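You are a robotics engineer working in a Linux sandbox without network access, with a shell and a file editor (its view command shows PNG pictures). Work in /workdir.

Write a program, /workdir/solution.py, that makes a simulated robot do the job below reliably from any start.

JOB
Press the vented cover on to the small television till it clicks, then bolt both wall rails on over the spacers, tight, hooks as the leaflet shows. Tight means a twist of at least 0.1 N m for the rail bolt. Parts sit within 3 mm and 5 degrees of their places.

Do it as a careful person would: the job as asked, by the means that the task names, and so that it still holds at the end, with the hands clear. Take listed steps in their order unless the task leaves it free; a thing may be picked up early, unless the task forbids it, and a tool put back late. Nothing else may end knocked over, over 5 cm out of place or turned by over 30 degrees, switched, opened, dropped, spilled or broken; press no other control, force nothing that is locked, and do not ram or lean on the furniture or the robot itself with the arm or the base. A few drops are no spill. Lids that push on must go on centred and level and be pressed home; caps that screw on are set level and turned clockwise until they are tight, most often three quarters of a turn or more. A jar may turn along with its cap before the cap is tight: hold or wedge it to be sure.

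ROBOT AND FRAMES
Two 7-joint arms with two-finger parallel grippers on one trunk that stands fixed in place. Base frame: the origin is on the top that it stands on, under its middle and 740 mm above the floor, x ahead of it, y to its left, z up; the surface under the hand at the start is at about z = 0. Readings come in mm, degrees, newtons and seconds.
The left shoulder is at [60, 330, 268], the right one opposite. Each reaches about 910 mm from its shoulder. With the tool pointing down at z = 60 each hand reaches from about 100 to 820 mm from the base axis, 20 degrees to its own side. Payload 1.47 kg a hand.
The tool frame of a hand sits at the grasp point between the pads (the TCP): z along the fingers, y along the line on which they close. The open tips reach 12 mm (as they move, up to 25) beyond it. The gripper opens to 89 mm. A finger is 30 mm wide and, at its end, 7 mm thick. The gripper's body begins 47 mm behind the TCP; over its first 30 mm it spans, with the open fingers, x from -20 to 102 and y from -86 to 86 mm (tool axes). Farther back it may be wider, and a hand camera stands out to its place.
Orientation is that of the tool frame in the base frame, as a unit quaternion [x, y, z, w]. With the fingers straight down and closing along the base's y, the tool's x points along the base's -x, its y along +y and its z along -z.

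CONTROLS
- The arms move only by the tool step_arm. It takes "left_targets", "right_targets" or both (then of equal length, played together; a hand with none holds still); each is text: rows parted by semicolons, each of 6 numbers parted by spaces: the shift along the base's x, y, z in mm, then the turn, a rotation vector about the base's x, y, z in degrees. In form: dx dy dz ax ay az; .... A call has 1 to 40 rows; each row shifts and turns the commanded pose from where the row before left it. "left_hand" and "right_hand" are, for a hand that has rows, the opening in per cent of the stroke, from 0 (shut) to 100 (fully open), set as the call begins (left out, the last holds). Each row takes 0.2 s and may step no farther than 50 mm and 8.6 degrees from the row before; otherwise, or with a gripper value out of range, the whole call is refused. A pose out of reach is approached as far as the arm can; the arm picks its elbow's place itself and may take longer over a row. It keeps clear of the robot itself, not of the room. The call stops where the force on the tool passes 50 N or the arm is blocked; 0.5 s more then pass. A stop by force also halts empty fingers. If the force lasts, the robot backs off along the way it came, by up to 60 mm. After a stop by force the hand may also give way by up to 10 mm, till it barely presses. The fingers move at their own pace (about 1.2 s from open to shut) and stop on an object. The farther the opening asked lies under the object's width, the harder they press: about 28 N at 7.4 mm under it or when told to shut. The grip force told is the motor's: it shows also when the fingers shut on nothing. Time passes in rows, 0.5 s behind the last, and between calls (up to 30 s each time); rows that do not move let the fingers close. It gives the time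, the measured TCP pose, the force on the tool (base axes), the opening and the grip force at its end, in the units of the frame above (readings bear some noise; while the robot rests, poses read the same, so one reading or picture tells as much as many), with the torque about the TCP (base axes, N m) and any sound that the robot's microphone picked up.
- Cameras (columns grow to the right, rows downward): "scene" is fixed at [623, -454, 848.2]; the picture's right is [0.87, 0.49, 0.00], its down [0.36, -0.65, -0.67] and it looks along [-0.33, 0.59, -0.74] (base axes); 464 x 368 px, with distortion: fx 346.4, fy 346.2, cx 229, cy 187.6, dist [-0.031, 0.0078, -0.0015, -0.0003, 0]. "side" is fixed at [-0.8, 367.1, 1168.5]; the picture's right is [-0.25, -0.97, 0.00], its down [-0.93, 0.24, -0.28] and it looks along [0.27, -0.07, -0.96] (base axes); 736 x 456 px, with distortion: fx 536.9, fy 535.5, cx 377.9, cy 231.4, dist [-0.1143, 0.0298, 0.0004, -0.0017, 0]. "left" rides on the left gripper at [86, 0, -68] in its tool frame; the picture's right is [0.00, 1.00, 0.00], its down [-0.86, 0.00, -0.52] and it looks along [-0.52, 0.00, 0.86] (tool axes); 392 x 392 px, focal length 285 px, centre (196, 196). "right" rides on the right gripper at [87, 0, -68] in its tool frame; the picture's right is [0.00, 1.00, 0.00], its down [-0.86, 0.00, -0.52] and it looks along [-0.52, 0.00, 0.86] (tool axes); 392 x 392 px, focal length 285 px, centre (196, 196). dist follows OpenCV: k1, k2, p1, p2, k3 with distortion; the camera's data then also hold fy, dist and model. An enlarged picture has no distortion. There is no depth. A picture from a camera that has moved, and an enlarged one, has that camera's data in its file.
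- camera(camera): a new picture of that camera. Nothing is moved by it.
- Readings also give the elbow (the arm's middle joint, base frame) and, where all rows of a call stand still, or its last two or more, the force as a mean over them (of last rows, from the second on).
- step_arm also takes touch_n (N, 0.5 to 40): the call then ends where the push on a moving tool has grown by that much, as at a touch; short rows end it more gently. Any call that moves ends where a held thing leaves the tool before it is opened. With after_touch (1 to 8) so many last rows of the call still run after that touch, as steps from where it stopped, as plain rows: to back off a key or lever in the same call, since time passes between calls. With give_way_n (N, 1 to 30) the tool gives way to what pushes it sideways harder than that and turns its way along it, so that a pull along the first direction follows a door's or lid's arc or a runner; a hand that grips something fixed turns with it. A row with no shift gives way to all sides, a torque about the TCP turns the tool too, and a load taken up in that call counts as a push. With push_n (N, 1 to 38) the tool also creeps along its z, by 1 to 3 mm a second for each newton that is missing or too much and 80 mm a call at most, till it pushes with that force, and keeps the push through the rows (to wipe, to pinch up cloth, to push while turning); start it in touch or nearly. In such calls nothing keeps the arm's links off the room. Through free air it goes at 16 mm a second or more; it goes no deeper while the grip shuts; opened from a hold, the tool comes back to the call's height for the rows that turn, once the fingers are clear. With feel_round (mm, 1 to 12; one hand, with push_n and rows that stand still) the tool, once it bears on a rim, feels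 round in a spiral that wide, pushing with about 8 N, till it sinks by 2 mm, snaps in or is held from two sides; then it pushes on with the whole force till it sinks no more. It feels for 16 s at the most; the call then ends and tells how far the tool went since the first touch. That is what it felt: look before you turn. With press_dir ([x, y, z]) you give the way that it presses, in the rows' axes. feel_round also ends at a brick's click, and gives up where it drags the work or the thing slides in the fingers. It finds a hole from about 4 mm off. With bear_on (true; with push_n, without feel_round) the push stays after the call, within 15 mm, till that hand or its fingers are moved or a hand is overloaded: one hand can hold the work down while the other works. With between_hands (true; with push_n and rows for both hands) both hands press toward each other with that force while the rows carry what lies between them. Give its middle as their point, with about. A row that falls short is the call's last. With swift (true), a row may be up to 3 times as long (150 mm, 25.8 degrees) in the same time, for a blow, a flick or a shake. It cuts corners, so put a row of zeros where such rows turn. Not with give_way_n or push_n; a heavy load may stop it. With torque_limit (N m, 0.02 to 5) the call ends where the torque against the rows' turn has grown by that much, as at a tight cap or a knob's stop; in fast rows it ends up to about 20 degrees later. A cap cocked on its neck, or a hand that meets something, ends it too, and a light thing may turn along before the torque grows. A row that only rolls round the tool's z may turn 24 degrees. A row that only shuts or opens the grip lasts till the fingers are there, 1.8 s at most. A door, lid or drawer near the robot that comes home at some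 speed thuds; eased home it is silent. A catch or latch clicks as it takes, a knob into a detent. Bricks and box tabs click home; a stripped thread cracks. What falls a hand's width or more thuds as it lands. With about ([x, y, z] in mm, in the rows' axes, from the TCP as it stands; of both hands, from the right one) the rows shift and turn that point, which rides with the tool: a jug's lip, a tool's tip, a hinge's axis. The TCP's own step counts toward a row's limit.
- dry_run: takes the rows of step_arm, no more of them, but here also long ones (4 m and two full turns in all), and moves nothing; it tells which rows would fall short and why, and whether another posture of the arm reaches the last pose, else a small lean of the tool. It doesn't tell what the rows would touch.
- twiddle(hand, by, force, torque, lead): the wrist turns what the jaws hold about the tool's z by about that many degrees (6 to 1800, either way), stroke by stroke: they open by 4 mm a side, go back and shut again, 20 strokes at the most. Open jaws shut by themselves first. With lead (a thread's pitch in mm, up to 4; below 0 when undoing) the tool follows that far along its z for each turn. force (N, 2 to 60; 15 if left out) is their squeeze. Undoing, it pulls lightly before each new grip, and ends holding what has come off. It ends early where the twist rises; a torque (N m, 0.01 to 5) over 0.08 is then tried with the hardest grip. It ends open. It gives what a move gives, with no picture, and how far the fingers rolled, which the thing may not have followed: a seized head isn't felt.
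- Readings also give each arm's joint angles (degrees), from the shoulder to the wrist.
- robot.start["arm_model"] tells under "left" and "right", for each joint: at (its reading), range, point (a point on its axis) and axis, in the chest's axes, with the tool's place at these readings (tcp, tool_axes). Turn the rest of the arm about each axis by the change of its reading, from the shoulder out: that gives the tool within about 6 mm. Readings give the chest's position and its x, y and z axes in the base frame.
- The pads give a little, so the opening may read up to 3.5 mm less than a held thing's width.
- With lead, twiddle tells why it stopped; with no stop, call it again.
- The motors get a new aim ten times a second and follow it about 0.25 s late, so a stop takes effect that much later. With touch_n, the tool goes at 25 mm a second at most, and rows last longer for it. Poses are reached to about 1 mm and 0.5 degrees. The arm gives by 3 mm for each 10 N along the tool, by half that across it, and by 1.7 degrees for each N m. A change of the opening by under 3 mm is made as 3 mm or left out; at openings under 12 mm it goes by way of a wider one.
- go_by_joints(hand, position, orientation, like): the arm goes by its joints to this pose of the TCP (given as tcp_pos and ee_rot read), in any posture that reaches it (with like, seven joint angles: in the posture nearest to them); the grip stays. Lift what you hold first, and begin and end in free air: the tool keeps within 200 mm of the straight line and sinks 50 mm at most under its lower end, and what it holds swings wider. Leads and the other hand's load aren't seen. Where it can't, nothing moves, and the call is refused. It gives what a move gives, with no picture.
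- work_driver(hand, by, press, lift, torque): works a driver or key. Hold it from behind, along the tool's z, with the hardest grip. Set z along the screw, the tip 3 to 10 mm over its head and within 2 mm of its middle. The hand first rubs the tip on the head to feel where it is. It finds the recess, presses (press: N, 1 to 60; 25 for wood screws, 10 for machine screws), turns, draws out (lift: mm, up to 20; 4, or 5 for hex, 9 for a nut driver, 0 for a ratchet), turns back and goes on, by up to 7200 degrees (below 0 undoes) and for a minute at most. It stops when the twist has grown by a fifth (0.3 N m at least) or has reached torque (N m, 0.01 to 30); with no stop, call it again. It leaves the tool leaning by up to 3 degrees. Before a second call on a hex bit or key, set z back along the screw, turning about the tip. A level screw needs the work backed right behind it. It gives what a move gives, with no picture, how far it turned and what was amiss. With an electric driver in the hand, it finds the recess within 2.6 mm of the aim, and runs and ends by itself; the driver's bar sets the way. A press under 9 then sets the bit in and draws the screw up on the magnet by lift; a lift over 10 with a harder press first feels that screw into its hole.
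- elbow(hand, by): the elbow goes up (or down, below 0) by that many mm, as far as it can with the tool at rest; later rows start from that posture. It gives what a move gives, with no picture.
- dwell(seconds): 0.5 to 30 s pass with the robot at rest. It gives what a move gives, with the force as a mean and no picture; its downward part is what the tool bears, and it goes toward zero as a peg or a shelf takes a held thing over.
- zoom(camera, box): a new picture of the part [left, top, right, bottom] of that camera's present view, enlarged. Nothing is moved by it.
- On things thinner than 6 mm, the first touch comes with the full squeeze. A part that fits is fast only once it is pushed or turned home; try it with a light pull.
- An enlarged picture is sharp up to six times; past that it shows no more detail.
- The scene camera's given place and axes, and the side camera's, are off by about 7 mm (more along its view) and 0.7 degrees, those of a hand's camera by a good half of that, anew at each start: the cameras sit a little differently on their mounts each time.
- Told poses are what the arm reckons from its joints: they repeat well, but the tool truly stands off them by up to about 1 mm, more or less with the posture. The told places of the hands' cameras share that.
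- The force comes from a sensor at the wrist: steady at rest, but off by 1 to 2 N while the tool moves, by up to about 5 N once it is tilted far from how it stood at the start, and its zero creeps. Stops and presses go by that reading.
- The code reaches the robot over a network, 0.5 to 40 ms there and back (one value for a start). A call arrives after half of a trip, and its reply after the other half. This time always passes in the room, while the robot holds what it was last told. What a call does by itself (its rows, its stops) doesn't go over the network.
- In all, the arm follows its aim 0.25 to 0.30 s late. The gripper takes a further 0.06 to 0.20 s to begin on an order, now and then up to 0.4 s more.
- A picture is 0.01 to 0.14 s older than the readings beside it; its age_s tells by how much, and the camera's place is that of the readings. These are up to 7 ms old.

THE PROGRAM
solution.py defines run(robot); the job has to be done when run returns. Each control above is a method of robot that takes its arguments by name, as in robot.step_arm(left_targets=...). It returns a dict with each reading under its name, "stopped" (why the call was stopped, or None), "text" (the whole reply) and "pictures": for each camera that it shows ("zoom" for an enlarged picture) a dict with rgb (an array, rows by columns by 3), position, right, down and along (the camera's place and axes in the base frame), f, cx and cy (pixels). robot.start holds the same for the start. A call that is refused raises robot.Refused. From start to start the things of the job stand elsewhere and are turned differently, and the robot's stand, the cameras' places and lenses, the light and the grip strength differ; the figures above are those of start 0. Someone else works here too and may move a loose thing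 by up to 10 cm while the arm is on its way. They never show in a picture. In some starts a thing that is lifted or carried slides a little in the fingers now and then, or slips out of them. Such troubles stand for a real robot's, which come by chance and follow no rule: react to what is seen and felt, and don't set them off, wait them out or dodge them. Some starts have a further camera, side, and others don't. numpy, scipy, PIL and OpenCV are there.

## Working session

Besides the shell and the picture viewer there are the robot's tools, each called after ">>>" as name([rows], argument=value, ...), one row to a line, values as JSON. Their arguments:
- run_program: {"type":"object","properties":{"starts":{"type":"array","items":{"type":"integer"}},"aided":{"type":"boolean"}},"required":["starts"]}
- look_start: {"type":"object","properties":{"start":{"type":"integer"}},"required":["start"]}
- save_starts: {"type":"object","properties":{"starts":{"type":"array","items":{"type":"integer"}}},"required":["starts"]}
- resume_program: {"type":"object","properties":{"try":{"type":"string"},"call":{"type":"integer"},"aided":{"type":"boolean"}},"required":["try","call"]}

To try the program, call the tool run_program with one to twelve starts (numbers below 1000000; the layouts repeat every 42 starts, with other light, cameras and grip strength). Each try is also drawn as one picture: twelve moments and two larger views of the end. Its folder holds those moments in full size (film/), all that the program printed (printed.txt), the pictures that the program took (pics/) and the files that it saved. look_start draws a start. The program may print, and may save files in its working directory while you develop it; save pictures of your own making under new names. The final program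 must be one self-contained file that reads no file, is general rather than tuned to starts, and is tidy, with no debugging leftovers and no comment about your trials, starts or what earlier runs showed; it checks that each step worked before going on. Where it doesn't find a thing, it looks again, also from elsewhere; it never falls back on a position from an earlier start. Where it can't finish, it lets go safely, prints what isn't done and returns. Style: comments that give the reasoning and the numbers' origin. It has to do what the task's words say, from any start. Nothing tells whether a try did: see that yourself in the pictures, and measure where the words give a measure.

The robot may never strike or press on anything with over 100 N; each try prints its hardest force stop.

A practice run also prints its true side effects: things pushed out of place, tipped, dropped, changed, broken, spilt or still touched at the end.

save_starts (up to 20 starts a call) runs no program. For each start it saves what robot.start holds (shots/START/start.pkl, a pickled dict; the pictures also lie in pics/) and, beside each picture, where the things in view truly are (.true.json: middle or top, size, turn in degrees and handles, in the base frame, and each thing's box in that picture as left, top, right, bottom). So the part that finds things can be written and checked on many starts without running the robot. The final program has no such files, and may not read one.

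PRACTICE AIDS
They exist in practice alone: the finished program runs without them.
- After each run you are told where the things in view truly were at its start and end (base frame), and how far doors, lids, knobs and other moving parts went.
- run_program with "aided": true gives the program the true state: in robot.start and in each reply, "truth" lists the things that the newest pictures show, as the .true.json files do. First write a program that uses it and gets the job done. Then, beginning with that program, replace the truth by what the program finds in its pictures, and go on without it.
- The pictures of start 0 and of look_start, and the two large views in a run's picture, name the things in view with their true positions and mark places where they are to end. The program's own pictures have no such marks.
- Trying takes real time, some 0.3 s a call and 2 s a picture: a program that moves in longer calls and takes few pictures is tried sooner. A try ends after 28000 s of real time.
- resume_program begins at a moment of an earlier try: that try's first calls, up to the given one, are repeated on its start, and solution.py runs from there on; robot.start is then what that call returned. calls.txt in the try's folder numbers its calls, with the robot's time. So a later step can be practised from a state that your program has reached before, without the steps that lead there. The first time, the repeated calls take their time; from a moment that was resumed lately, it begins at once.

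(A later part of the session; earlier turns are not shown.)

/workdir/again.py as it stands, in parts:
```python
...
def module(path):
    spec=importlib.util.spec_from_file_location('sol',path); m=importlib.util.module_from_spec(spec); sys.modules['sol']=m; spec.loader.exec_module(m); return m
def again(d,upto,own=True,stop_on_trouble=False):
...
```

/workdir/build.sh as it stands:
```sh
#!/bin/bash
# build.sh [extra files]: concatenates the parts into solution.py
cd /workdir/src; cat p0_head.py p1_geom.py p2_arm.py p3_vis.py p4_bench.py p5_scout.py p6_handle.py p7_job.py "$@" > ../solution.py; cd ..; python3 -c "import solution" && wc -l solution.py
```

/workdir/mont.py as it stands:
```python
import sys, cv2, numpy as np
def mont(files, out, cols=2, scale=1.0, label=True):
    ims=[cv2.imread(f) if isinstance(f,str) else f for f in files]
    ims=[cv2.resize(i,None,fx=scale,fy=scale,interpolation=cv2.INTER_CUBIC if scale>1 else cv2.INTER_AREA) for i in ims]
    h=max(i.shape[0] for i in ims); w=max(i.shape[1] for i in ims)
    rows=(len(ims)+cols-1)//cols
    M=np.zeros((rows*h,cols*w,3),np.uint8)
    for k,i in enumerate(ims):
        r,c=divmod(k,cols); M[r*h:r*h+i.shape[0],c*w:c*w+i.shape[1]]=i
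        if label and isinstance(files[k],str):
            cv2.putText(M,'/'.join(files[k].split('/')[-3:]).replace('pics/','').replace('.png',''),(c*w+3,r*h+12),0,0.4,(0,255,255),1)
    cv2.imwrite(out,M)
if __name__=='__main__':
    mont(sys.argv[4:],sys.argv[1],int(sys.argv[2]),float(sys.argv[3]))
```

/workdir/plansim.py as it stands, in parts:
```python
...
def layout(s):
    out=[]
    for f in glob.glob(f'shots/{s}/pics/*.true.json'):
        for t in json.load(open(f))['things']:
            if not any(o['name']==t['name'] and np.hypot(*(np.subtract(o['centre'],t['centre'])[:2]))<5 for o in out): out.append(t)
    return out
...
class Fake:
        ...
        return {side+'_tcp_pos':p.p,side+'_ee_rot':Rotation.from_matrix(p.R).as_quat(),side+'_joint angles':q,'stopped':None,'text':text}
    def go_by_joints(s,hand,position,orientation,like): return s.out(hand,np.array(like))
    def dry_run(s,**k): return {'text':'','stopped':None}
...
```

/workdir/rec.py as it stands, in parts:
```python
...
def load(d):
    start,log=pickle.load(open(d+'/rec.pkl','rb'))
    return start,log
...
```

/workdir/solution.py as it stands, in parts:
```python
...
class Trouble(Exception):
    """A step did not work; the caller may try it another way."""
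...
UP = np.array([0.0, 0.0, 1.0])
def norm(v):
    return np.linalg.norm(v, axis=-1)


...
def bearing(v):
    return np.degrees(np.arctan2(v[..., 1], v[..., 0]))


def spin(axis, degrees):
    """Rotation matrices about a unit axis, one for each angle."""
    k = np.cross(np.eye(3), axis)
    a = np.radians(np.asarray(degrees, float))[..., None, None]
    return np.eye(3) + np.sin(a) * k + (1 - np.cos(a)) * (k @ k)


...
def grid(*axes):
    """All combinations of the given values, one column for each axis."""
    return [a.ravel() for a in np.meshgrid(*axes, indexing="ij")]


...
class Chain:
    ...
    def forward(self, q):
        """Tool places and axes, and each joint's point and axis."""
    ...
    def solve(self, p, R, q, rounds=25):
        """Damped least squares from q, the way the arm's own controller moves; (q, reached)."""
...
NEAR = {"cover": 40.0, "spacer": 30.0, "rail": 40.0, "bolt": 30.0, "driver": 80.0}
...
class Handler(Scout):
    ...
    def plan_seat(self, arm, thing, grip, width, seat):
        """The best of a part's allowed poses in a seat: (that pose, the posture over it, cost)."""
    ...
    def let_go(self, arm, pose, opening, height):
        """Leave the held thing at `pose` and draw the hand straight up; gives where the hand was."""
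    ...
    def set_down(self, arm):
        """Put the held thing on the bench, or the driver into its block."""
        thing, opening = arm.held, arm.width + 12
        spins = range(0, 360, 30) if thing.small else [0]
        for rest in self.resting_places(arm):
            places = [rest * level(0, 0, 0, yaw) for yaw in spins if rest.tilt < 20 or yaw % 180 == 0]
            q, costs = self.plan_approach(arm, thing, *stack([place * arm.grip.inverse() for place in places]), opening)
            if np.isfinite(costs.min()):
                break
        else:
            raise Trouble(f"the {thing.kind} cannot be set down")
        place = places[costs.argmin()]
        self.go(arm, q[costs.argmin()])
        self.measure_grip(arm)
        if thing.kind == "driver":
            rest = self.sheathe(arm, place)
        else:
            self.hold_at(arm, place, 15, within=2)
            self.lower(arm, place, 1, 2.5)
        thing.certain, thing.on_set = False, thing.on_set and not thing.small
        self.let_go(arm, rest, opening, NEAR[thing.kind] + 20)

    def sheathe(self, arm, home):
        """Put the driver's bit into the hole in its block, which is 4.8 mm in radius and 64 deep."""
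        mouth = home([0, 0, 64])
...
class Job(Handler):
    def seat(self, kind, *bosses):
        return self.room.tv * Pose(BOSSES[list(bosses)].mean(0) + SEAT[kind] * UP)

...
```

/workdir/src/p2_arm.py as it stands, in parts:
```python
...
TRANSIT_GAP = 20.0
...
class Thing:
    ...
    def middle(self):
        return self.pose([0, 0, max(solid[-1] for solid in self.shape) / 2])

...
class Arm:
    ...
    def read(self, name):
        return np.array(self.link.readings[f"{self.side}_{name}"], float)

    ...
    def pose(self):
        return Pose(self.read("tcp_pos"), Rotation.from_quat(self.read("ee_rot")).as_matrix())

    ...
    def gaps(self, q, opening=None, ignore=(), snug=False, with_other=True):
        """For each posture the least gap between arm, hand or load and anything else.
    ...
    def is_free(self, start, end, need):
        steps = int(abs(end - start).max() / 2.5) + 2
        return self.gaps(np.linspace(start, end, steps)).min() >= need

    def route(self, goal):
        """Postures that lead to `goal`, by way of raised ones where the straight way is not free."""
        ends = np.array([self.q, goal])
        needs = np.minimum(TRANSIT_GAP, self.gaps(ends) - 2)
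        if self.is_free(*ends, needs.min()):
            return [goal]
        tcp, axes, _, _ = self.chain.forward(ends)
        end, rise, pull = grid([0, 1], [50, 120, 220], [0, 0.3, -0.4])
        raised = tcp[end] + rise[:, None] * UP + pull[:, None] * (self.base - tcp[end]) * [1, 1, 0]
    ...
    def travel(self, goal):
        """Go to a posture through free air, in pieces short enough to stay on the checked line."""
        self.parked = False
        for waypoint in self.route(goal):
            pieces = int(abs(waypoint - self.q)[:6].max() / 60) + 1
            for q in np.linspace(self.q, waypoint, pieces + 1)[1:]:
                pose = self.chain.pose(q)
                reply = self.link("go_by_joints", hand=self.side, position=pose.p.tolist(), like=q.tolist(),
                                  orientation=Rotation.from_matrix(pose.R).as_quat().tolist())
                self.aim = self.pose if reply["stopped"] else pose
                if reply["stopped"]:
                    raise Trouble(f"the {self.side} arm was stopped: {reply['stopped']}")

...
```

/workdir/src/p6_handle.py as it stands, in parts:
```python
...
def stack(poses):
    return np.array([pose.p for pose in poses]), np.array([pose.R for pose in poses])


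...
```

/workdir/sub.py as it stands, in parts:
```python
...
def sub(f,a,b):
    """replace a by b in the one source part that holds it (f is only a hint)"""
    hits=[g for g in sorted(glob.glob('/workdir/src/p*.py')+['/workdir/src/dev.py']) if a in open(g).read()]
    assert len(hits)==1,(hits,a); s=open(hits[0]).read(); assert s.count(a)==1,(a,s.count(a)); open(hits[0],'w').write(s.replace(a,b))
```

```bash
cd /workdir && cat > /tmp/mk.py <<'E'
import sys; sys.path.insert(0,'/workdir')
import glob,re,pickle,json,numpy as np
from rec import load
out={}
def add(L,T):
    T=T['things'] if isinstance(T,dict) else T
    for t in T:
        if not any(o['name']==t['name'] and np.hypot(*(np.subtract(o['centre'],t['centre'])[:2]))<8 for o in L): L.append({k:t[k] for k in('name','centre','yaw')})
for d in sorted(glob.glob('runs/03[0-7]_start*'))[::-1]:
    s=int(d.split('start')[1])%42
    if s in out and len(out[s])==16: continue
    try: st,log=load(d)
    except Exception: continue
    if 'truth' not in st: continue
    last=max(int(l.split()[0]) for l in list(open(d+'/notes.txt'))[:16] if ' survey ' in l)
    L=[]; add(L,st['truth'])
    for n,kw,r in log[:last]:
        if isinstance(r,dict) and 'truth' in r: add(L,r['truth'])
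    out[s]=L
print({s:len(L) for s,L in sorted(out.items())})
pickle.dump(out,open('layouts.pkl','wb'))
E
python3 /tmp/mk.py
python3 - <<'E'
import re
s=open('/workdir/plansim.py').read()
s=s.replace("    out=[]\n    for f in glob","    out=list(pickle.load(open('layouts.pkl','rb')).get(s,[]))\n    for f in glob").replace("<5 for o in out","<8 for o in out")
open('/workdir/plansim.py','w').write(s)
E
export OMP_NUM_THREADS=1 OPENBLAS_NUM_THREADS=1; time python3 plansim.py 0 41 0
```

```text
Traceback (most recent call last):
  File "/tmp/mk.py", line 16, in <module>
    L=[]; add(L,st['truth'])
          ~~~^^^^^^^^^^^^^^^
  File "/tmp/mk.py", line 8, in add
    if not any(o['name']==t['name'] and np.hypot(*(np.subtract(o['centre'],t['centre'])[:2]))<8 for o in L): L.append({k:t[k] for k in('name','centre','yaw')})
                                                                                                                         ~^^^
KeyError: 'yaw'
multiprocessing.pool.RemoteTraceback: 
"""
Traceback (most recent call last):
  File "/workdir/plansim.py", line 88, in one
    seed,jitter=arg; job=scene(seed,jitter); T=[]
                         ~~~~~^^^^^^^^^^^^^
  File "/workdir/plansim.py", line 56, in scene
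    L=layout(s); tv=[t for t in L if t['name']=='small television'][0]['centre']
  File "/workdir/plansim.py", line 7, in layout
    out=list(pickle.load(open('layouts.pkl','rb')).get(s,[]))
                         ~~~~^^^^^^^^^^^^^^^^^^^^
FileNotFoundError: [Errno 2] No such file or directory: 'layouts.pkl'
"""

The above exception was the direct cause of the following exception:

Traceback (most recent call last):
  File "/workdir/plansim.py", line 98, in <module>
    with Pool(2) as p: R=p.map(one,[(s,float(sys.argv[3])) for s in range(int(sys.argv[1]),int(sys.argv[2])+1)],1)
                         ~~~~~^^^^^^^^^^^^^^^^^^^^^^^^^^^^^^^^^^^^^^^^^^^^^^^^^^^^^^^^^^^^^^^^^^^^^^^^^^^^^^^^^^^^
FileNotFoundError: [Errno 2] No such file or directory: 'layouts.pkl'

real	0m0.466s
user	0m0.389s
sys	0m0.111s
```

```bash
cd /workdir && sed -i "s/{k:t\[k\] for k/{k:t.get(k,0) for k/" /tmp/mk.py && python3 /tmp/mk.py && export OMP_NUM_THREADS=1 OPENBLAS_NUM_THREADS=1 && time python3 plansim.py 0 41 0
```

```text
{0: 18, 1: 20, 2: 18, 3: 21, 4: 20, 5: 22, 6: 19, 7: 20, 8: 20, 9: 20, 10: 18, 11: 20, 12: 20, 13: 18, 14: 20, 15: 18, 16: 19, 17: 18, 18: 18, 19: 20, 20: 17, 21: 18, 22: 20, 23: 20, 24: 18, 25: 18, 26: 17, 27: 18, 28: 19, 29: 20, 30: 18, 31: 20, 32: 20, 33: 17, 34: 20, 35: 19, 36: 18, 37: 20, 38: 20, 39: 19, 40: 20, 41: 20}
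0 ok short 0 {'fit_spacer[3] a spacer had first to be moved to a free spot': 1}
6 ok short 0 {'fit_spacer[3] a spacer had first to be moved to a free spot': 1}
7 ok short 0 {'fit_bolt[3] a bolt had first to be moved to a free spot': 1}
23 ok short 0 {'fit_spacer[3] a spacer had first to be moved to a free spot': 1, 'fit_bolt[3] a bolt had first to be moved to a free spot': 1}
42 of 42 cpu 4.7 7.7
real	1m42.455s
user	3m17.670s
sys	0m0.509s
```

```bash
cd /workdir && python3 - <<'E'
import pickle,collections
L=pickle.load(open('layouts.pkl','rb'))
c=collections.Counter(t['name'] for l in L.values() for t in l); print(c)
print([ (t['name'],t['centre']) for t in L[5] if t['name'] not in ('rail spacer','rail bolt')])
E
export OMP_NUM_THREADS=1 OPENBLAS_NUM_THREADS=1 && time python3 plansim.py 1000 1167 0.6 | grep -v "^[0-9]* ok short 0 {'[a-z_]*\[[0-9]\] a [a-z]* had first to be moved to a free spot': 1}$"
```

```text
Counter({'rail spacer': 168, 'rail bolt': 168, 'short wall rail': 84, 'vented cover': 47, 'coin': 45, 'electric cross screwdriver': 42, 'way bar (green end pushed in: it drives in; red: o': 42, 'tool block': 42, 'small television': 42, 'leaflet': 42, 'cross screwdriver': 42, 'electric cross screwdriver shaft': 36, 'job card': 3})
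[('short wall rail', [63.0, -154.0, 13.0]), ('short wall rail', [146.0, 83.0, 13.0]), ('vented cover', [267.0, 601.0, 19.0]), ('electric cross screwdriver', [429.0, -122.0, 159.0]), ('way bar (green end pushed in: it drives in; red: o', [425.0, -124.0, 108.0]), ('electric cross screwdriver shaft', [430.0, -121.0, 55.0]), ('tool block', [430.0, -121.0, 35.0]), ('leaflet', [631.0, 210.0, 133.0]), ('small television', [357.0, 210.0, 33.0]), ('cross screwdriver', [612.0, 557.0, 15.0]), ('coin', [170.0, 992.0, 209.0]), ('coin', [120.0, 1002.0, 209.0]), ('vented cover', [233.0, 282.0, 170.0]), ('vented cover', [211.0, 281.0, 47.0])]
1031 ok short 0 {'fit_spacer[3] a spacer had first to be moved to a free spot': 1, 'fit_bolt[3] a bolt had first to be moved to a free spot': 1}
1037 ok short 0 {'fit_bolt[2] a bolt had first to be moved to a free spot': 1, 'fit_bolt[3] a bolt had first to be moved to a free spot': 1}
1073 ok short 0 {'fit_bolt[1] the right arm has no free way': 1}
1157 ok short 0 {'fit_spacer[3] a spacer had first to be moved to a free spot': 1, 'fit_bolt[3] a bolt had first to be moved to a free spot': 1}
168 of 168 cpu 5.0 8.6
real	7m19.810s
user	14m12.947s
sys	0m0.801s
```

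```bash
cd /workdir && python3 - <<'E'
import pickle,collections
L=pickle.load(open('layouts.pkl','rb'))
for s,l in L.items():
    for t in l:
        if t['name']=='job card': print(s,t,[x['centre'] for x in l if x['name']=='small television'])
E
grep -l "job card" shots/*/pics/*.true.json | head; cat sub.py
```

```text
31 {'name': 'job card', 'centre': [-20.0, 1032.0, 208.0], 'yaw': 0.0} [[357.0, 210.0, 33.0]]
40 {'name': 'job card', 'centre': [-20.0, 1032.0, 208.0], 'yaw': 0.0} [[357.0, 210.0, 33.0]]
39 {'name': 'job card', 'centre': [-20.0, 1032.0, 208.0], 'yaw': 0.0} [[357.0, 210.0, 33.0]]
shots/2/pics/000_left.true.json
shots/2/pics/000_right.true.json
shots/2/pics/000_scene.true.json
shots/2/pics/000_side.true.json
shots/39/pics/000_left.true.json
shots/39/pics/000_right.true.json
shots/39/pics/000_scene.true.json
shots/39/pics/000_side.true.json
shots/40/pics/000_left.true.json
shots/40/pics/000_right.true.json
import glob
def sub(f,a,b):
    """replace a by b in the one source part that holds it (f is only a hint)"""
    hits=[g for g in sorted(glob.glob('/workdir/src/p*.py')+['/workdir/src/dev.py']) if a in open(g).read()]
    assert len(hits)==1,(hits,a); s=open(hits[0]).read(); assert s.count(a)==1,(a,s.count(a)); open(hits[0],'w').write(s.replace(a,b))
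```

```bash
cd /workdir && python3 - <<'E'
import json,glob,cv2
ims=[]
for f in glob.glob('shots/*/pics/*.true.json'):
    for t in json.load(open(f))['things']:
        if t['name']=='job card':
            b=t['box']; ims.append(((b[2]-b[0])*(b[3]-b[1]),f,b,t['size']))
ims.sort(reverse=True); print(ims[:3])
_,f,b,_=ims[0]
im=cv2.imread(f.replace('.true.json','.png')); x0,y0=max(0,int(b[0])-50),max(0,int(b[1])-50)
cv2.imwrite('v/a.png',cv2.resize(im[y0:int(b[3])+50,x0:int(b[2])+50],None,fx=4,fy=4,interpolation=cv2.INTER_CUBIC))
E
```

```text
Traceback (most recent call last):
  File "<stdin>", line 6, in <module>
KeyError: 'box'
```

View /workdir/v/a.png

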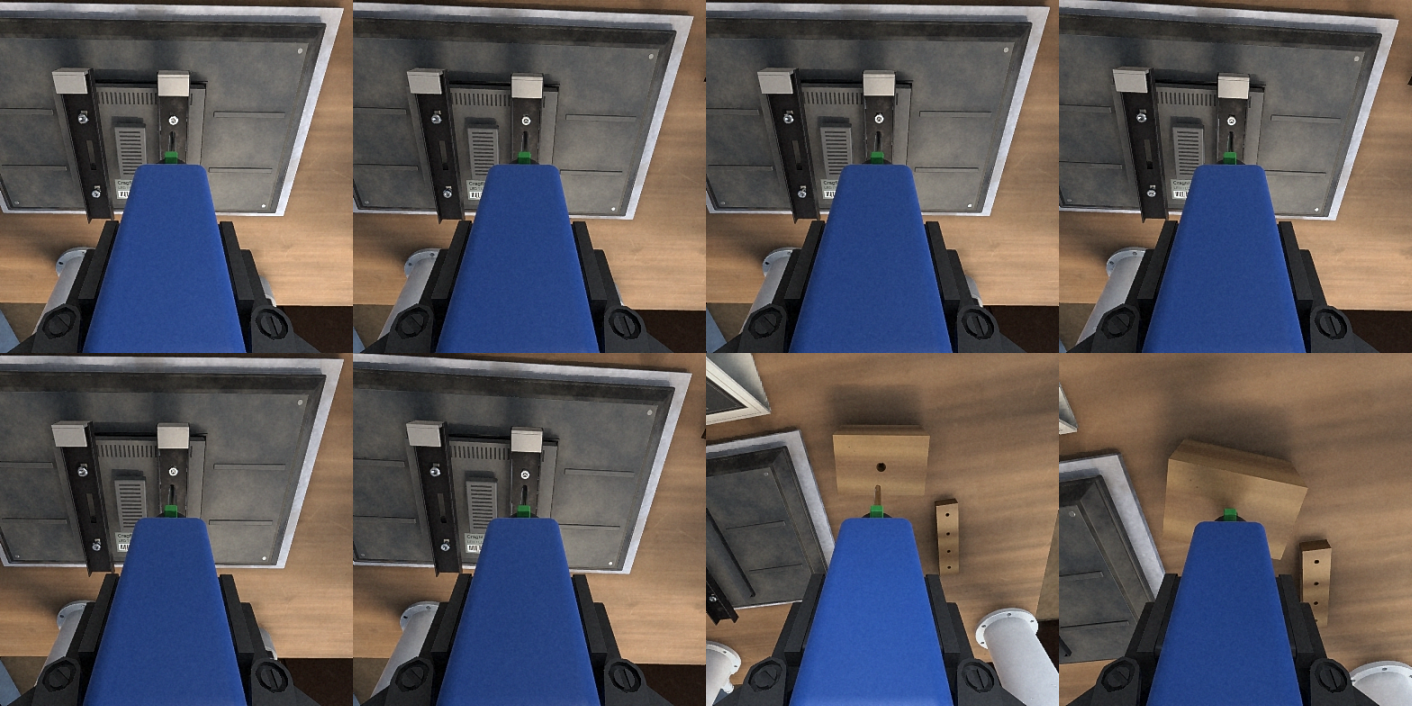

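```bash
cd /workdir && python3 - <<'E'
import json,glob,cv2,numpy as np
ims=[]
for f in glob.glob('shots/*/pics/*.true.json'):
    for t in json.load(open(f))['things']:
        if t['name']=='job card':
            k=[k for k in t if 'box' in k or 'pic' in k]
            if not k: continue
            b=t[k[0]]; ims.append(((b[2]-b[0])*(b[3]-b[1]),f,b,t['size']))
print(t.keys()); ims.sort(reverse=True); print(ims[:3])
if ims:
    _,f,b,_=ims[0]
    im=cv2.imread(f.replace('.true.json','.png')); x0,y0=max(0,int(b[0])-50),max(0,int(b[1])-50)
    cv2.imwrite('v/b.png',cv2.resize(im[y0:int(b[3])+50,x0:int(b[2])+50],None,fx=4,fy=4,interpolation=cv2.INTER_CUBIC))
else:
    f='shots/2/pics/000_left.true.json'; print([t for t in json.load(open(f))['things'] if t['name']=='job card'])
    cv2.imwrite('v/b.png',cv2.imread('shots/2/pics/000_side.png') if glob.glob('shots/2/pics/000_side.png') else cv2.imread('shots/2/pics/000_scene.png'))
E
```

```text
dict_keys(['name', 'centre', 'size', 'yaw', 'tilt', 'foot_top_z'])
[(4080, 'shots/40/pics/000_side.true.json', [-4, 358, 36, 460], [127.0, 76.0, 1.0]), (3212, 'shots/2/pics/000_side.true.json', [4, 341, 48, 414], [127.0, 76.0, 1.0]), (2944, 'shots/42/pics/000_side.true.json', [-7, 210, 39, 274], [127.0, 76.0, 1.0])]
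```

View /workdir/v/b.png

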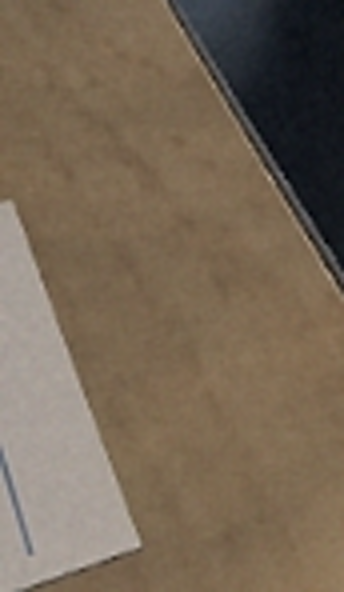

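```bash
cd /workdir && python3 - <<'E'
import json,glob,cv2,numpy as np,pickle
from mont import mont
L=pickle.load(open('layouts.pkl','rb'))
ims=[]
for s in range(42):
    lf=[t for t in L[s] if t['name']=='leaflet'][0]; c=np.array(lf['centre']); a=np.radians(lf['yaw']+90)
    R=np.array([[np.cos(a),-np.sin(a),0],[np.sin(a),np.cos(a),0],[0,0,1]])
    u,v=np.meshgrid(np.linspace(210,-210,280),np.linspace(1,-1,210))
    P=c+np.stack([v*93,u,v*131],-1)@R.T
    best=None
    for f in glob.glob(f'shots/{s}/pics/000_*.png'):
        j=json.load(open(f.replace('.png','.json')))
        g=lambda *k:[j[x] for x in k if x in j][0]
        V=(P-np.array(g('position')))@np.array([g('right'),g('down'),g('along')]).T
        if (V[...,2]<=0).any(): continue
        px=cv2.projectPoints(V.reshape(-1,3),np.zeros(3),np.zeros(3),np.array([[g('f','fx'),0,g('cx')],[0,g('fy','f'),g('cy')],[0,0,1.]]),np.array(j.get('dist',[0]*5),float))[0].reshape(210,280,2).astype(np.float32)
        im=cv2.imread(f); ins=((px>0)&(px<im.shape[1::-1])).all(-1).mean()
        area=cv2.contourArea(px[[0,0,-1,-1],[0,-1,-1,0]])*ins**4*((np.array(g('position'))-c)@R@[-131,0,93]>0)
        if best is None or area>best[0]: best=(area,cv2.remap(im,px,None,cv2.INTER_CUBIC))
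    im=best[1]; cv2.putText(im,str(s),(3,14),0,0.5,(0,255,255),1); ims.append(im)
mont(ims,'v/a.png',7,0.9)
E
```

```text
(no output)
```

View /workdir/v/a.png

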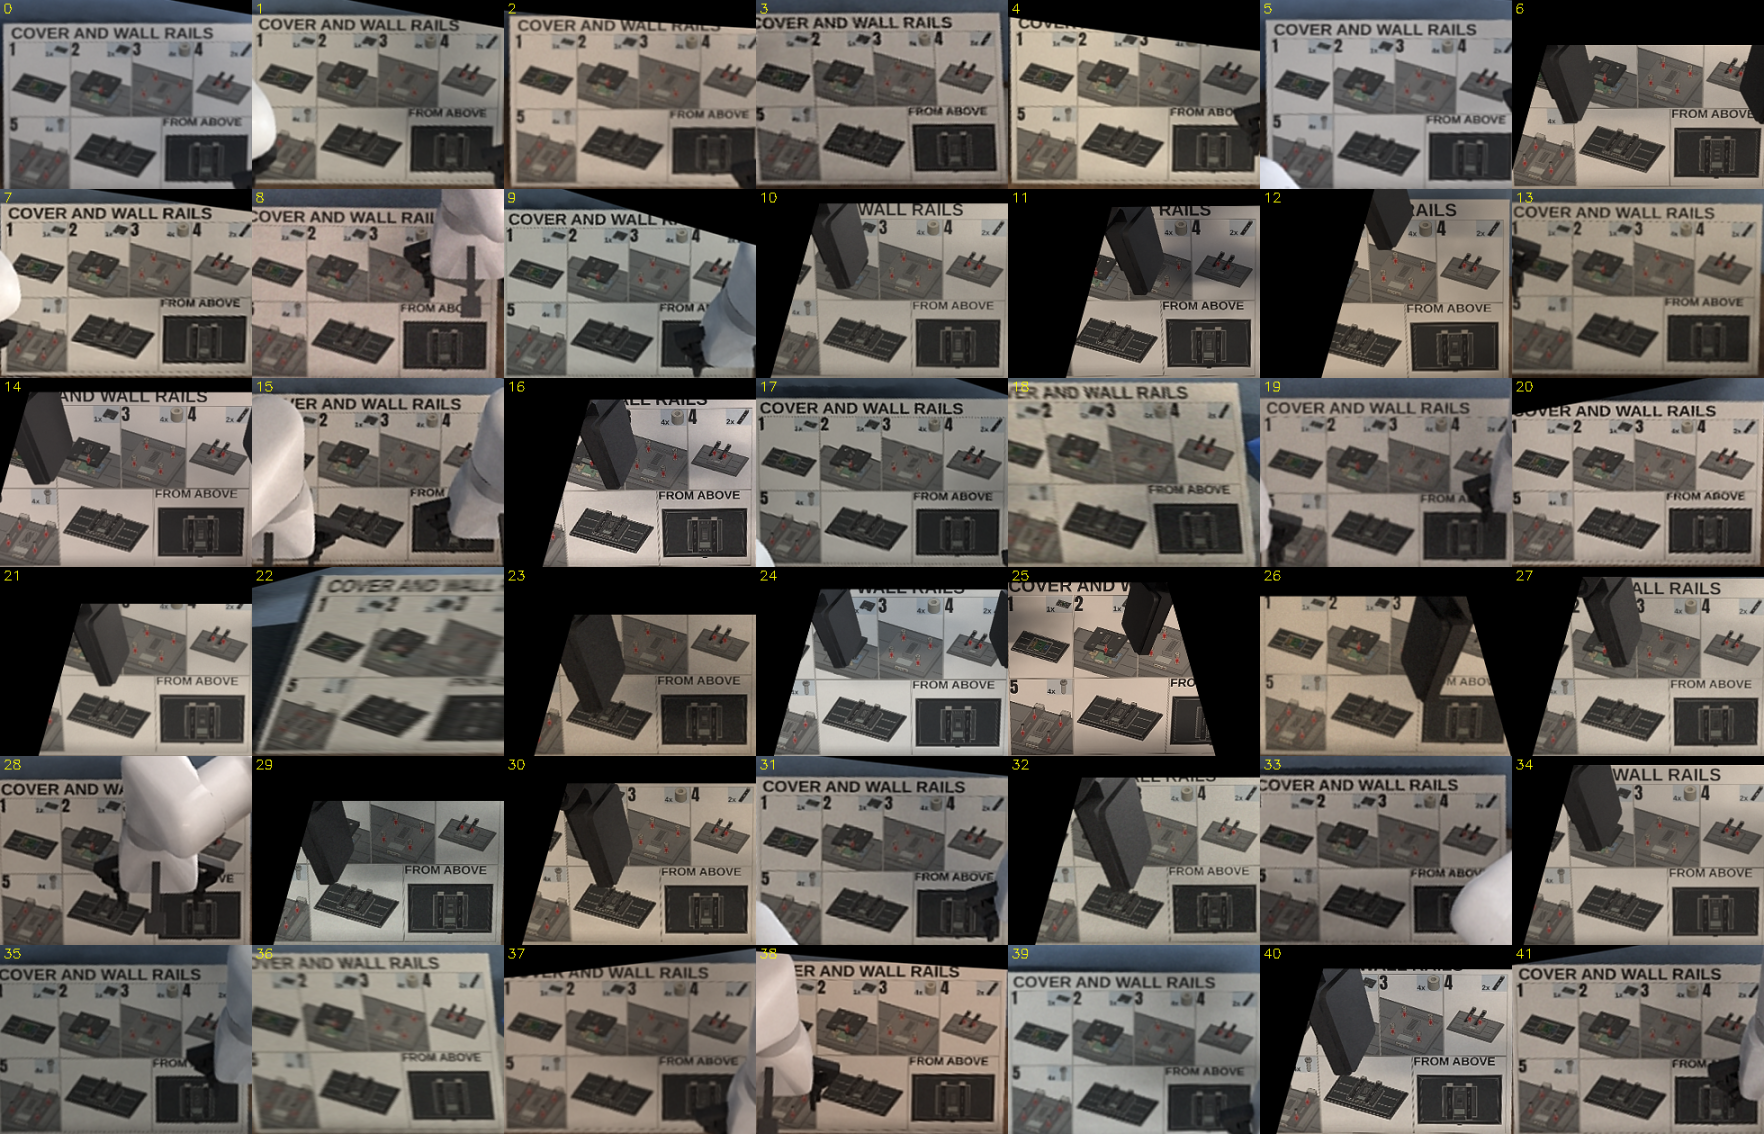

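```bash
cd /workdir && cat > /tmp/e.py <<'E'
from sub import sub
import re
s=open('/workdir/src/p2_arm.py').read()
a=s.index('    def route(self, goal):'); b=s.index('    # Moves')
new='''    def waypoints(self, ends):
        """Postures by which to get round things: over and beside both ends, and high up between them."""
        tcp, axes, _, _ = self.chain.forward(ends)
        end, rise, turn, aside = grid([0, 1], [50, 120, 220], range(0, 360, 60), [0, 70])
        shifts = spin(UP, bearing(tcp[end] - self.base) + turn)[..., 0] * aside[:, None] + rise[:, None] * UP
        near, reached = self.chain.solve(tcp[end] + shifts, axes[end], ends[end])
        share, j2, j4 = grid(np.linspace(0, 1, 4), [-45, -20, 5], [100, 125, 145])
        between = ends[0] + share[:, None] * (ends[1] - ends[0])
        between[:, 1:6] = np.c_[j2, 0 * j2, j4, 0 * j2, 180 - j4 - j2]   # fingers down
        return np.unique(np.r_[near[reached], between], axis=0)

    def route(self, goal, gap):
        """Postures that lead to `goal` and keep `gap` mm from everything, or None."""
        ends = np.array([self.q, goal])
        needs = np.minimum(gap, self.gaps(ends) - 2)
        if self.is_free(*ends, needs.min()):
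            return [goal]
        nodes = self.waypoints(ends)
        nodes = np.r_[ends, nodes[self.gaps(nodes) > gap]]
        needs = np.r_[needs, np.full(len(nodes) - 2, gap)]
        lengths = norm((nodes[:, None] - nodes) * [1, 1.5, 1, 1, 0.6, 0.6, 0.2]) + 20
        lengths[0, 1] = lengths[1, 0] = np.inf
        free = set()
        for _ in range(300):    # only the legs of the shortest way are tested; a blocked one is struck out
            distance, before = dijkstra(lengths, indices=1, return_predecessors=True)
            if np.isinf(distance[0]):
                break
            path = [0]
            while path[-1] != 1:
                path.append(before[path[-1]])
            for a, b in zip(path, path[1:]):
                if (a, b) not in free and not self.is_free(nodes[a], nodes[b], min(needs[[a, b]])):
                    lengths[a, b] = lengths[b, a] = np.inf
                    break
                free.add((a, b))
            else:
                return list(nodes[path[1:]])
        return None

'''
s=s[:a]+new+s[b:]
s=s.replace('''        for waypoint in self.route(goal):
''','''        route = self.route(goal, TRANSIT_GAP) or self.route(goal, TRANSIT_GAP / 2.5)
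        if not route:
            raise Trouble(f"the {self.side} arm has no free way")
        for waypoint in route:
''')
open('/workdir/src/p2_arm.py','w').write(s)
sub('','''        thing.certain, thing.on_set = False, thing.on_set and not thing.small
        self.let_go(arm, rest, opening, NEAR[thing.kind] + 20)
''','''        thing.certain, thing.on_set = False, thing.on_set and not thing.small
        tool = self.let_go(arm, rest, opening, NEAR[thing.kind] + 20)
        if not thing.small:     # another grip may do better than the one given up
            self.failed.append((thing.middle(), arm, tool))
''')
E
PYTHONPATH=/workdir python3 /tmp/e.py && ./build.sh dev.py && cat > /tmp/r277b.py <<'E'
import sys,time; sys.path.insert(0,'/workdir')
import numpy as np, again as A
np.set_printoptions(precision=1,suppress=True,linewidth=200)
m,job=A.again('runs/037_start277',67,stop_on_trouble=True)
n=A.module('solution.py')
arm=job.arms[1]
s,q,c=job.plan_seat(arm,arm.held,arm.grip,arm.width,job.seat('cover',0,1,2,3))
m.Arm.waypoints=n.Arm.waypoints; m.Arm.route=n.Arm.route
for g in (20,8):
    t=time.time(); r=arm.route(q,g); print(g,round(time.time()-t,1), r and [arm.chain.pose(x).p for x in r])
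E
python3 /tmp/r277b.py
```

```text
2166 solution.py
20 0.4 None
8 0.2 [array([265. , 226.3, 401.3]), array([ 305.1, -139.7,  134.6])]
```

```bash
cd /workdir && python3 - <<'E'
from rec import load
st,log=load('runs/037_start287')
k=0
for i,(n,kw,r) in enumerate(log,1):
    if n=='work_driver':
        print(i,[l for l in r['text'].split('\n') if not l.startswith(('left_','right_','chest'))], r[kw['hand']+'_tcp_pos'], [x for x in r if not x.startswith(('left','right'))] if k==0 else ''); k+=1
E
grep -E "driver|drive|TROUBLE|bolts" runs/037_start287/notes.txt | grep -v survey | grep -v truth | cut -c1-200 | tail -60
```

```text
352 ['time: 437.5', 'heard: click', 'turned: 0.0', 'stopped: the twist has grown'] [303.3, 156.4, 252.9] ['stopped', 'text', 'time', 'chest position', 'chest axes', 'heard', 'turned', 'truth', 'pictures']
360 ['time: 467.6', 'heard: click', 'turned: 0.0', 'stopped: the twist has grown'] [400.9, 160.0, 252.8] 
368 ['time: 498.3', 'heard: click, click', 'turned: 0.0', 'stopped: the twist has grown'] [401.8, 161.0, 252.7] 
376 ['time: 525.2', 'heard: click, click', 'turned: 0.0', 'stopped: the twist has grown'] [401.4, 160.8, 252.6] 
405 ['time: 600.7', 'heard: click, click', 'turned: 0.0', 'stopped: the twist has grown'] [402.1, 160.2, 252.7] 
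414 ['time: 630.6', 'heard: click', 'turned: 0.0', 'stopped: the twist has grown'] [300.6, 261.1, 253.0] 
422 ['time: 661.7', 'heard: click', 'turned: 0.0', 'stopped: the twist has grown'] [398.8, 260.7, 252.8] 
357 in hand driver 1 [0. 0. 0.] 0.0 1.0
357 bolts [[300, 260, 67], [400, 260, 67], [400, 160, 67], [300, 160, 62]]
357 peek driver off(tool) [ 1.  -0.2  3.3] tilt 2 0.0 yaw 0
360 drive 0.0 0.0 [ 2.8 -0.9] [ 0.   -0.01  0.1 ] ['heard: click', 'stopped: the twist has grown']
363 in hand driver 1 [0.  0.  0.2] 0.0 1.0
363 bolts [[300, 260, 67], [400, 260, 67], [400, 160, 62], [300, 160, 62]]
363 peek driver off(tool) [0.8 0.  3.8] tilt 1 0.9 yaw 1
363 TROUBLE tighten (1,) the bolt was not driven home
365 in hand driver 1 [ 0.  -0.   0.2] 0.0 1.0
365 bolts [[300, 260, 67], [400, 260, 67], [400, 160, 62], [300, 160, 62]]
365 peek driver off(tool) [1.3 0.2 3.1] tilt 2 0.1 yaw 0
368 drive 0.0 0.1 [ 1.5 -0.8] [-0.02  0.01  0.1 ] ['heard: click, click', 'stopped: the twist has grown']
371 in hand driver 1 [-0.   0.   0.4] 0.0 1.0
371 bolts [[300, 260, 67], [400, 260, 67], [400, 160, 62], [300, 160, 62]]
371 peek driver off(tool) [1.3 0.1 2.5] tilt 1 0.9 yaw 0
371 TROUBLE tighten (1,) the bolt was not driven home
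373 in hand driver 1 [0.  0.  0.5] 0.0 1.0
373 bolts [[300, 260, 67], [400, 260, 67], [400, 160, 62], [300, 160, 62]]
373 peek driver off(tool) [ 1.5 -0.4  3.1] tilt 2 0.1 yaw 0
376 drive 0.0 0.2 [ 2.2 -0.9] [0.03 0.06 0.1 ] ['heard: click, click', 'stopped: the twist has grown']
379 in hand driver 1 [0.  0.  0.8] 0.0 1.0
379 bolts [[300, 260, 67], [400, 260, 67], [400, 160, 62], [300, 160, 62]]
379 peek driver off(tool) [ 1.4 -0.7  3.5] tilt 1 1.2 yaw 0
379 TROUBLE tighten (1,) the bolt was not driven home
381 in hand driver 1 [-0.   0.   0.7] 0.0 1.0
381 bolts [[300, 260, 67], [400, 260, 67], [400, 160, 62], [300, 160, 62]]
381 peek driver off(tool) [1.4 0.1 3.1] tilt 2 0.1 yaw 1
390 measure driver 1 [ 3.3 -0.4  0. ]
393 measure driver 1 [-0.1 -0.1  0. ]
396 grip driver left 42.0 [-0.2  0.3 -0.1] 0
397 in hand driver 0 [4.7 0.  0. ] 0.0 1.0
397 bolts [[300, 260, 67], [400, 260, 67], [400, 160, 62], [300, 160, 62]]
397 peek driver off(tool) [ 2.8 -0.4  0. ] tilt 1 0.3 yaw 0
399 in hand driver 1 [ 0.  -0.  -0.1] 0.0 1.0
399 bolts [[300, 260, 67], [400, 260, 67], [400, 160, 62], [300, 160, 62]]
399 peek driver off(tool) [ 3.4 -0.2  0.3] tilt 1 0.2 yaw 0
402 in hand driver 1 [ 0.  -0.   0.1] 0.0 1.0
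402 bolts [[300, 260, 67], [400, 260, 67], [400, 160, 62], [300, 160, 62]]
402 peek driver off(tool) [ 2.9 -0.  -0.2] tilt 2 0.2 yaw 0
405 drive 0.0 3.2 [-1.3 -0.8] [-0.07  0.02  0.09] ['heard: click, click', 'stopped: the twist has grown']
408 in hand driver 1 [ 0.  -0.   0.1] 0.0 1.0
408 bolts [[300, 260, 67], [400, 260, 67], [400, 160, 62], [300, 160, 62]]
408 peek driver off(tool) [3.6 0.3 0.3] tilt 0 1.3 yaw 0
410 in hand driver 1 [0.  0.  0.2] 0.0 1.0
410 bolts [[300, 260, 67], [400, 260, 67], [400, 160, 62], [300, 160, 62]]
410 peek driver off(tool) [ 2.9 -0.6  0.4] tilt 1 0.3 yaw 0
414 drive 0.0 2.9 [ 1.4 -1.1] [0.01 0.04 0.08] ['heard: click', 'stopped: the twist has grown']
417 in hand driver 1 [0.  0.  0.2] 0.0 1.0
417 bolts [[300, 260, 62], [400, 260, 67], [400, 160, 62], [300, 160, 62]]
417 peek driver off(tool) [ 2.7 -0.1  0.2] tilt 0 2.0 yaw 1
419 in hand driver 1 [0.  0.  0.3] 0.0 1.0
419 bolts [[300, 260, 62], [400, 260, 67], [400, 160, 62], [300, 160, 62]]
419 peek driver off(tool) [ 3.1  0.3 -0. ] tilt 2 0.1 yaw 0
422 drive 0.0 3.0 [ 1.  -1.1] [-0.01  0.03  0.1 ] ['heard: click', 'stopped: the twist has grown']
425 in hand driver 1 [0.  0.  0.5] 0.0 1.0
425 bolts [[300, 260, 62], [400, 260, 62], [400, 160, 62], [300, 160, 62]]
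425 peek driver off(tool) [ 3.  -0.3  0.4] tilt 1 2.6 yaw 0
428 in hand driver 1 [0.  0.  0.4] 0.0 1.0
428 bolts [[300, 260, 62], [400, 260, 62], [400, 160, 62], [300, 160, 62]]
428 peek driver off(tool) [ 3.  -1.   0.3] tilt 2 0.3 yaw 0
```

```bash
cd /workdir && grep -h "refused" runs/03[0-7]*/notes.txt | cut -c1-330; grep -c . runs/037_start286/notes.txt; grep -h "TROUBLE" runs/03[012567]*/notes.txt | cut -d' ' -f3- | sed 's/([0-9, ]*)//' | cut -c1-110 | sort | uniq -c | sort -rn
```

```text
343 TROUBLE fit_bolt (0,) go_by_joints was refused: it found no way there; nothing moved
346 TROUBLE fit_bolt (0,) go_by_joints was refused: it found no way there; nothing moved
347 TROUBLE fit_bolt (0,) go_by_joints was refused: it found no way there; nothing moved
225 TROUBLE fit_rail (0, 1) go_by_joints was refused: it found no way there; nothing moved
238
      8 tighten  the driver is not where it was
      8 fit_cover  the left arm has no free way
      8 fit_bolt  a bolt had first to be moved to a free spot
      7 fit_spacer  the spacer has been moved
      7 fit_rail  the rail has been moved
      7 fit_cover  no cover is to be found
      6 fit_rail  the fingers met something on the way to the rail
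      5 fit_spacer  a spacer had first to be moved to a free spot
      4 fit_spacer  the hand has no room at the spacer
      4 fit_rail  the rail slipped out of the fingers
      3 tighten  the bolt was not driven home
      3 fit_rail  the rail is not where it was
      3 fit_cover  the cover has been moved
      3 fit_bolt  the hand has no room at the bolt
      2 fit_spacer  the left arm was stopped: stopped (left hand): the held thing left the tool; the commanded pose is
      2 fit_rail  the hand has no room at the rail
      2 fit_bolt  the slot for the bolt is not where it was
      2 fit_bolt  the right arm was stopped: stopped (right hand): the held thing left the tool; the commanded pose is
      1 tighten  the driver has been moved
      1 fit_spacer  the spacer is not between the fingers
      1 fit_spacer  the spacer had slid too far up the fingers
      1 fit_spacer  the spacer does not sit in its well
      1 fit_rail  the right arm was stopped: stopped (right hand): the held thing left the tool; the commanded pose is
      1 fit_rail  the rail's slots are not over the spacers
      1 fit_rail  go_by_joints was refused: it found no way there; nothing moved
      1 fit_cover  the right arm was stopped: stopped (right hand): the held thing left the tool; the commanded pose i
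      1 fit_bolt  the part sat in the fingers so that it could not be brought to its place
      1 fit_bolt  the bolt slipped out of the fingers
      1 fit_bolt  the bolt is not where it was
      1 fit_bolt  the bolt does not go into its hole
```

```bash
cd /workdir && grep -c "driver is not where" runs/03[012567]*/notes.txt | grep -v ":0"; grep -l refused runs/03[0-7]*/notes.txt; python3 - <<'E'
from rec import load
import glob,numpy as np
np.set_printoptions(precision=1,suppress=True,linewidth=200)
for f in glob.glob('runs/03[0-7]*/notes.txt'):
    if 'refused' not in open(f).read(): continue
    st,log=load(f[:-10]); rd=dict(st)
    for i,(n,kw,r) in enumerate(log,1):
        if isinstance(r,str):
            h=kw['hand']; o='left' if h=='right' else 'right'
            print(f,i,h,'from',rd[h+'_tcp_pos'],rd[h+'_joint angles'],'to',np.array(kw['position']),np.array(kw['like']),'other',rd[o+'_tcp_pos'])
        else: rd.update(r)
E
```

```text
runs/031_start197/notes.txt:8
runs/034_start221/notes.txt
runs/037_start286/notes.txt
runs/037_start286/notes.txt 225 right from [125.4, -571.8, 449.8] [-74.1, -37.3, -0.3, 112.3, -0.4, 105.1, 0.6] to [ 396.2 -418.   166.4] [-14.6 -19.1   0.  146.9   0.   52.2 -14.1] other [124.4, 571.1, 450.3]
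runs/034_start221/notes.txt 343 right from [162.9, -207.1, 117.1] [56.4, -30.4, 10.6, 163.9, -7.7, 73.6, 158.2] to [224.2  18.9 135. ] [107.5  21.4 -48.1 112.9  14.   83.7 171. ] other [124.3, 571.8, 450.1]
runs/034_start221/notes.txt 346 right from [162.8, -207.4, 164.7] [56.1, -36.6, 10.5, 159.2, -7.0, 84.1, 155.5] to [204.   -7.  203.5] [ 55.3  -1.9   4.9 122.    8.7  83.1  10.8] other [124.3, 571.8, 450.1]
runs/034_start221/notes.txt 347 right from [162.8, -207.4, 164.7] [56.1, -36.6, 10.5, 159.2, -7.0, 84.1, 155.5] to [204.   -7.  203.5] [ 55.3  -1.9   4.9 122.    8.7  83.1  10.8] other [124.3, 571.8, 450.1]
```

```bash
cd /workdir && cat build.sh; python3 -m pyflakes --version; python3 -m pycodestyle --version; which ruff flake8 pylint; awk 'length>120{print FILENAME": "FNR": "length}' src/p*.py; grep -n "note(\|peek(" src/p*.py | wc -l
```

```text
#!/bin/bash
# build.sh [extra files]: concatenates the parts into solution.py
cd /workdir/src; cat p0_head.py p1_geom.py p2_arm.py p3_vis.py p4_bench.py p5_scout.py p6_handle.py p7_job.py "$@" > ../solution.py; cd ..; python3 -c "import solution" && wc -l solution.py
src/p3_vis.py: 198: 129
src/p4_bench.py: 92: 121
src/p4_bench.py: 106: 127
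src/p4_bench.py: 130: 126
src/p4_bench.py: 163: 122
src/p4_bench.py: 221: 132
src/p4_bench.py: 317: 170
src/p5_scout.py: 73: 121
src/p5_scout.py: 84: 171
src/p5_scout.py: 115: 126
src/p5_scout.py: 157: 126
src/p5_scout.py: 200: 127
src/p6_handle.py: 305: 130
src/p6_handle.py: 321: 130
src/p7_job.py: 173: 199
26
python3.13: No module named pyflakes
python3.13: No module named pycodestyle
which: no ruff in (/usr/local/sbin:/usr/local/bin:/usr/sbin:/usr/bin:/sbin:/bin)
which: no flake8 in (/usr/local/sbin:/usr/local/bin:/usr/sbin:/usr/bin:/sbin:/bin)
which: no pylint in (/usr/local/sbin:/usr/local/bin:/usr/sbin:/usr/bin:/sbin:/bin)
```

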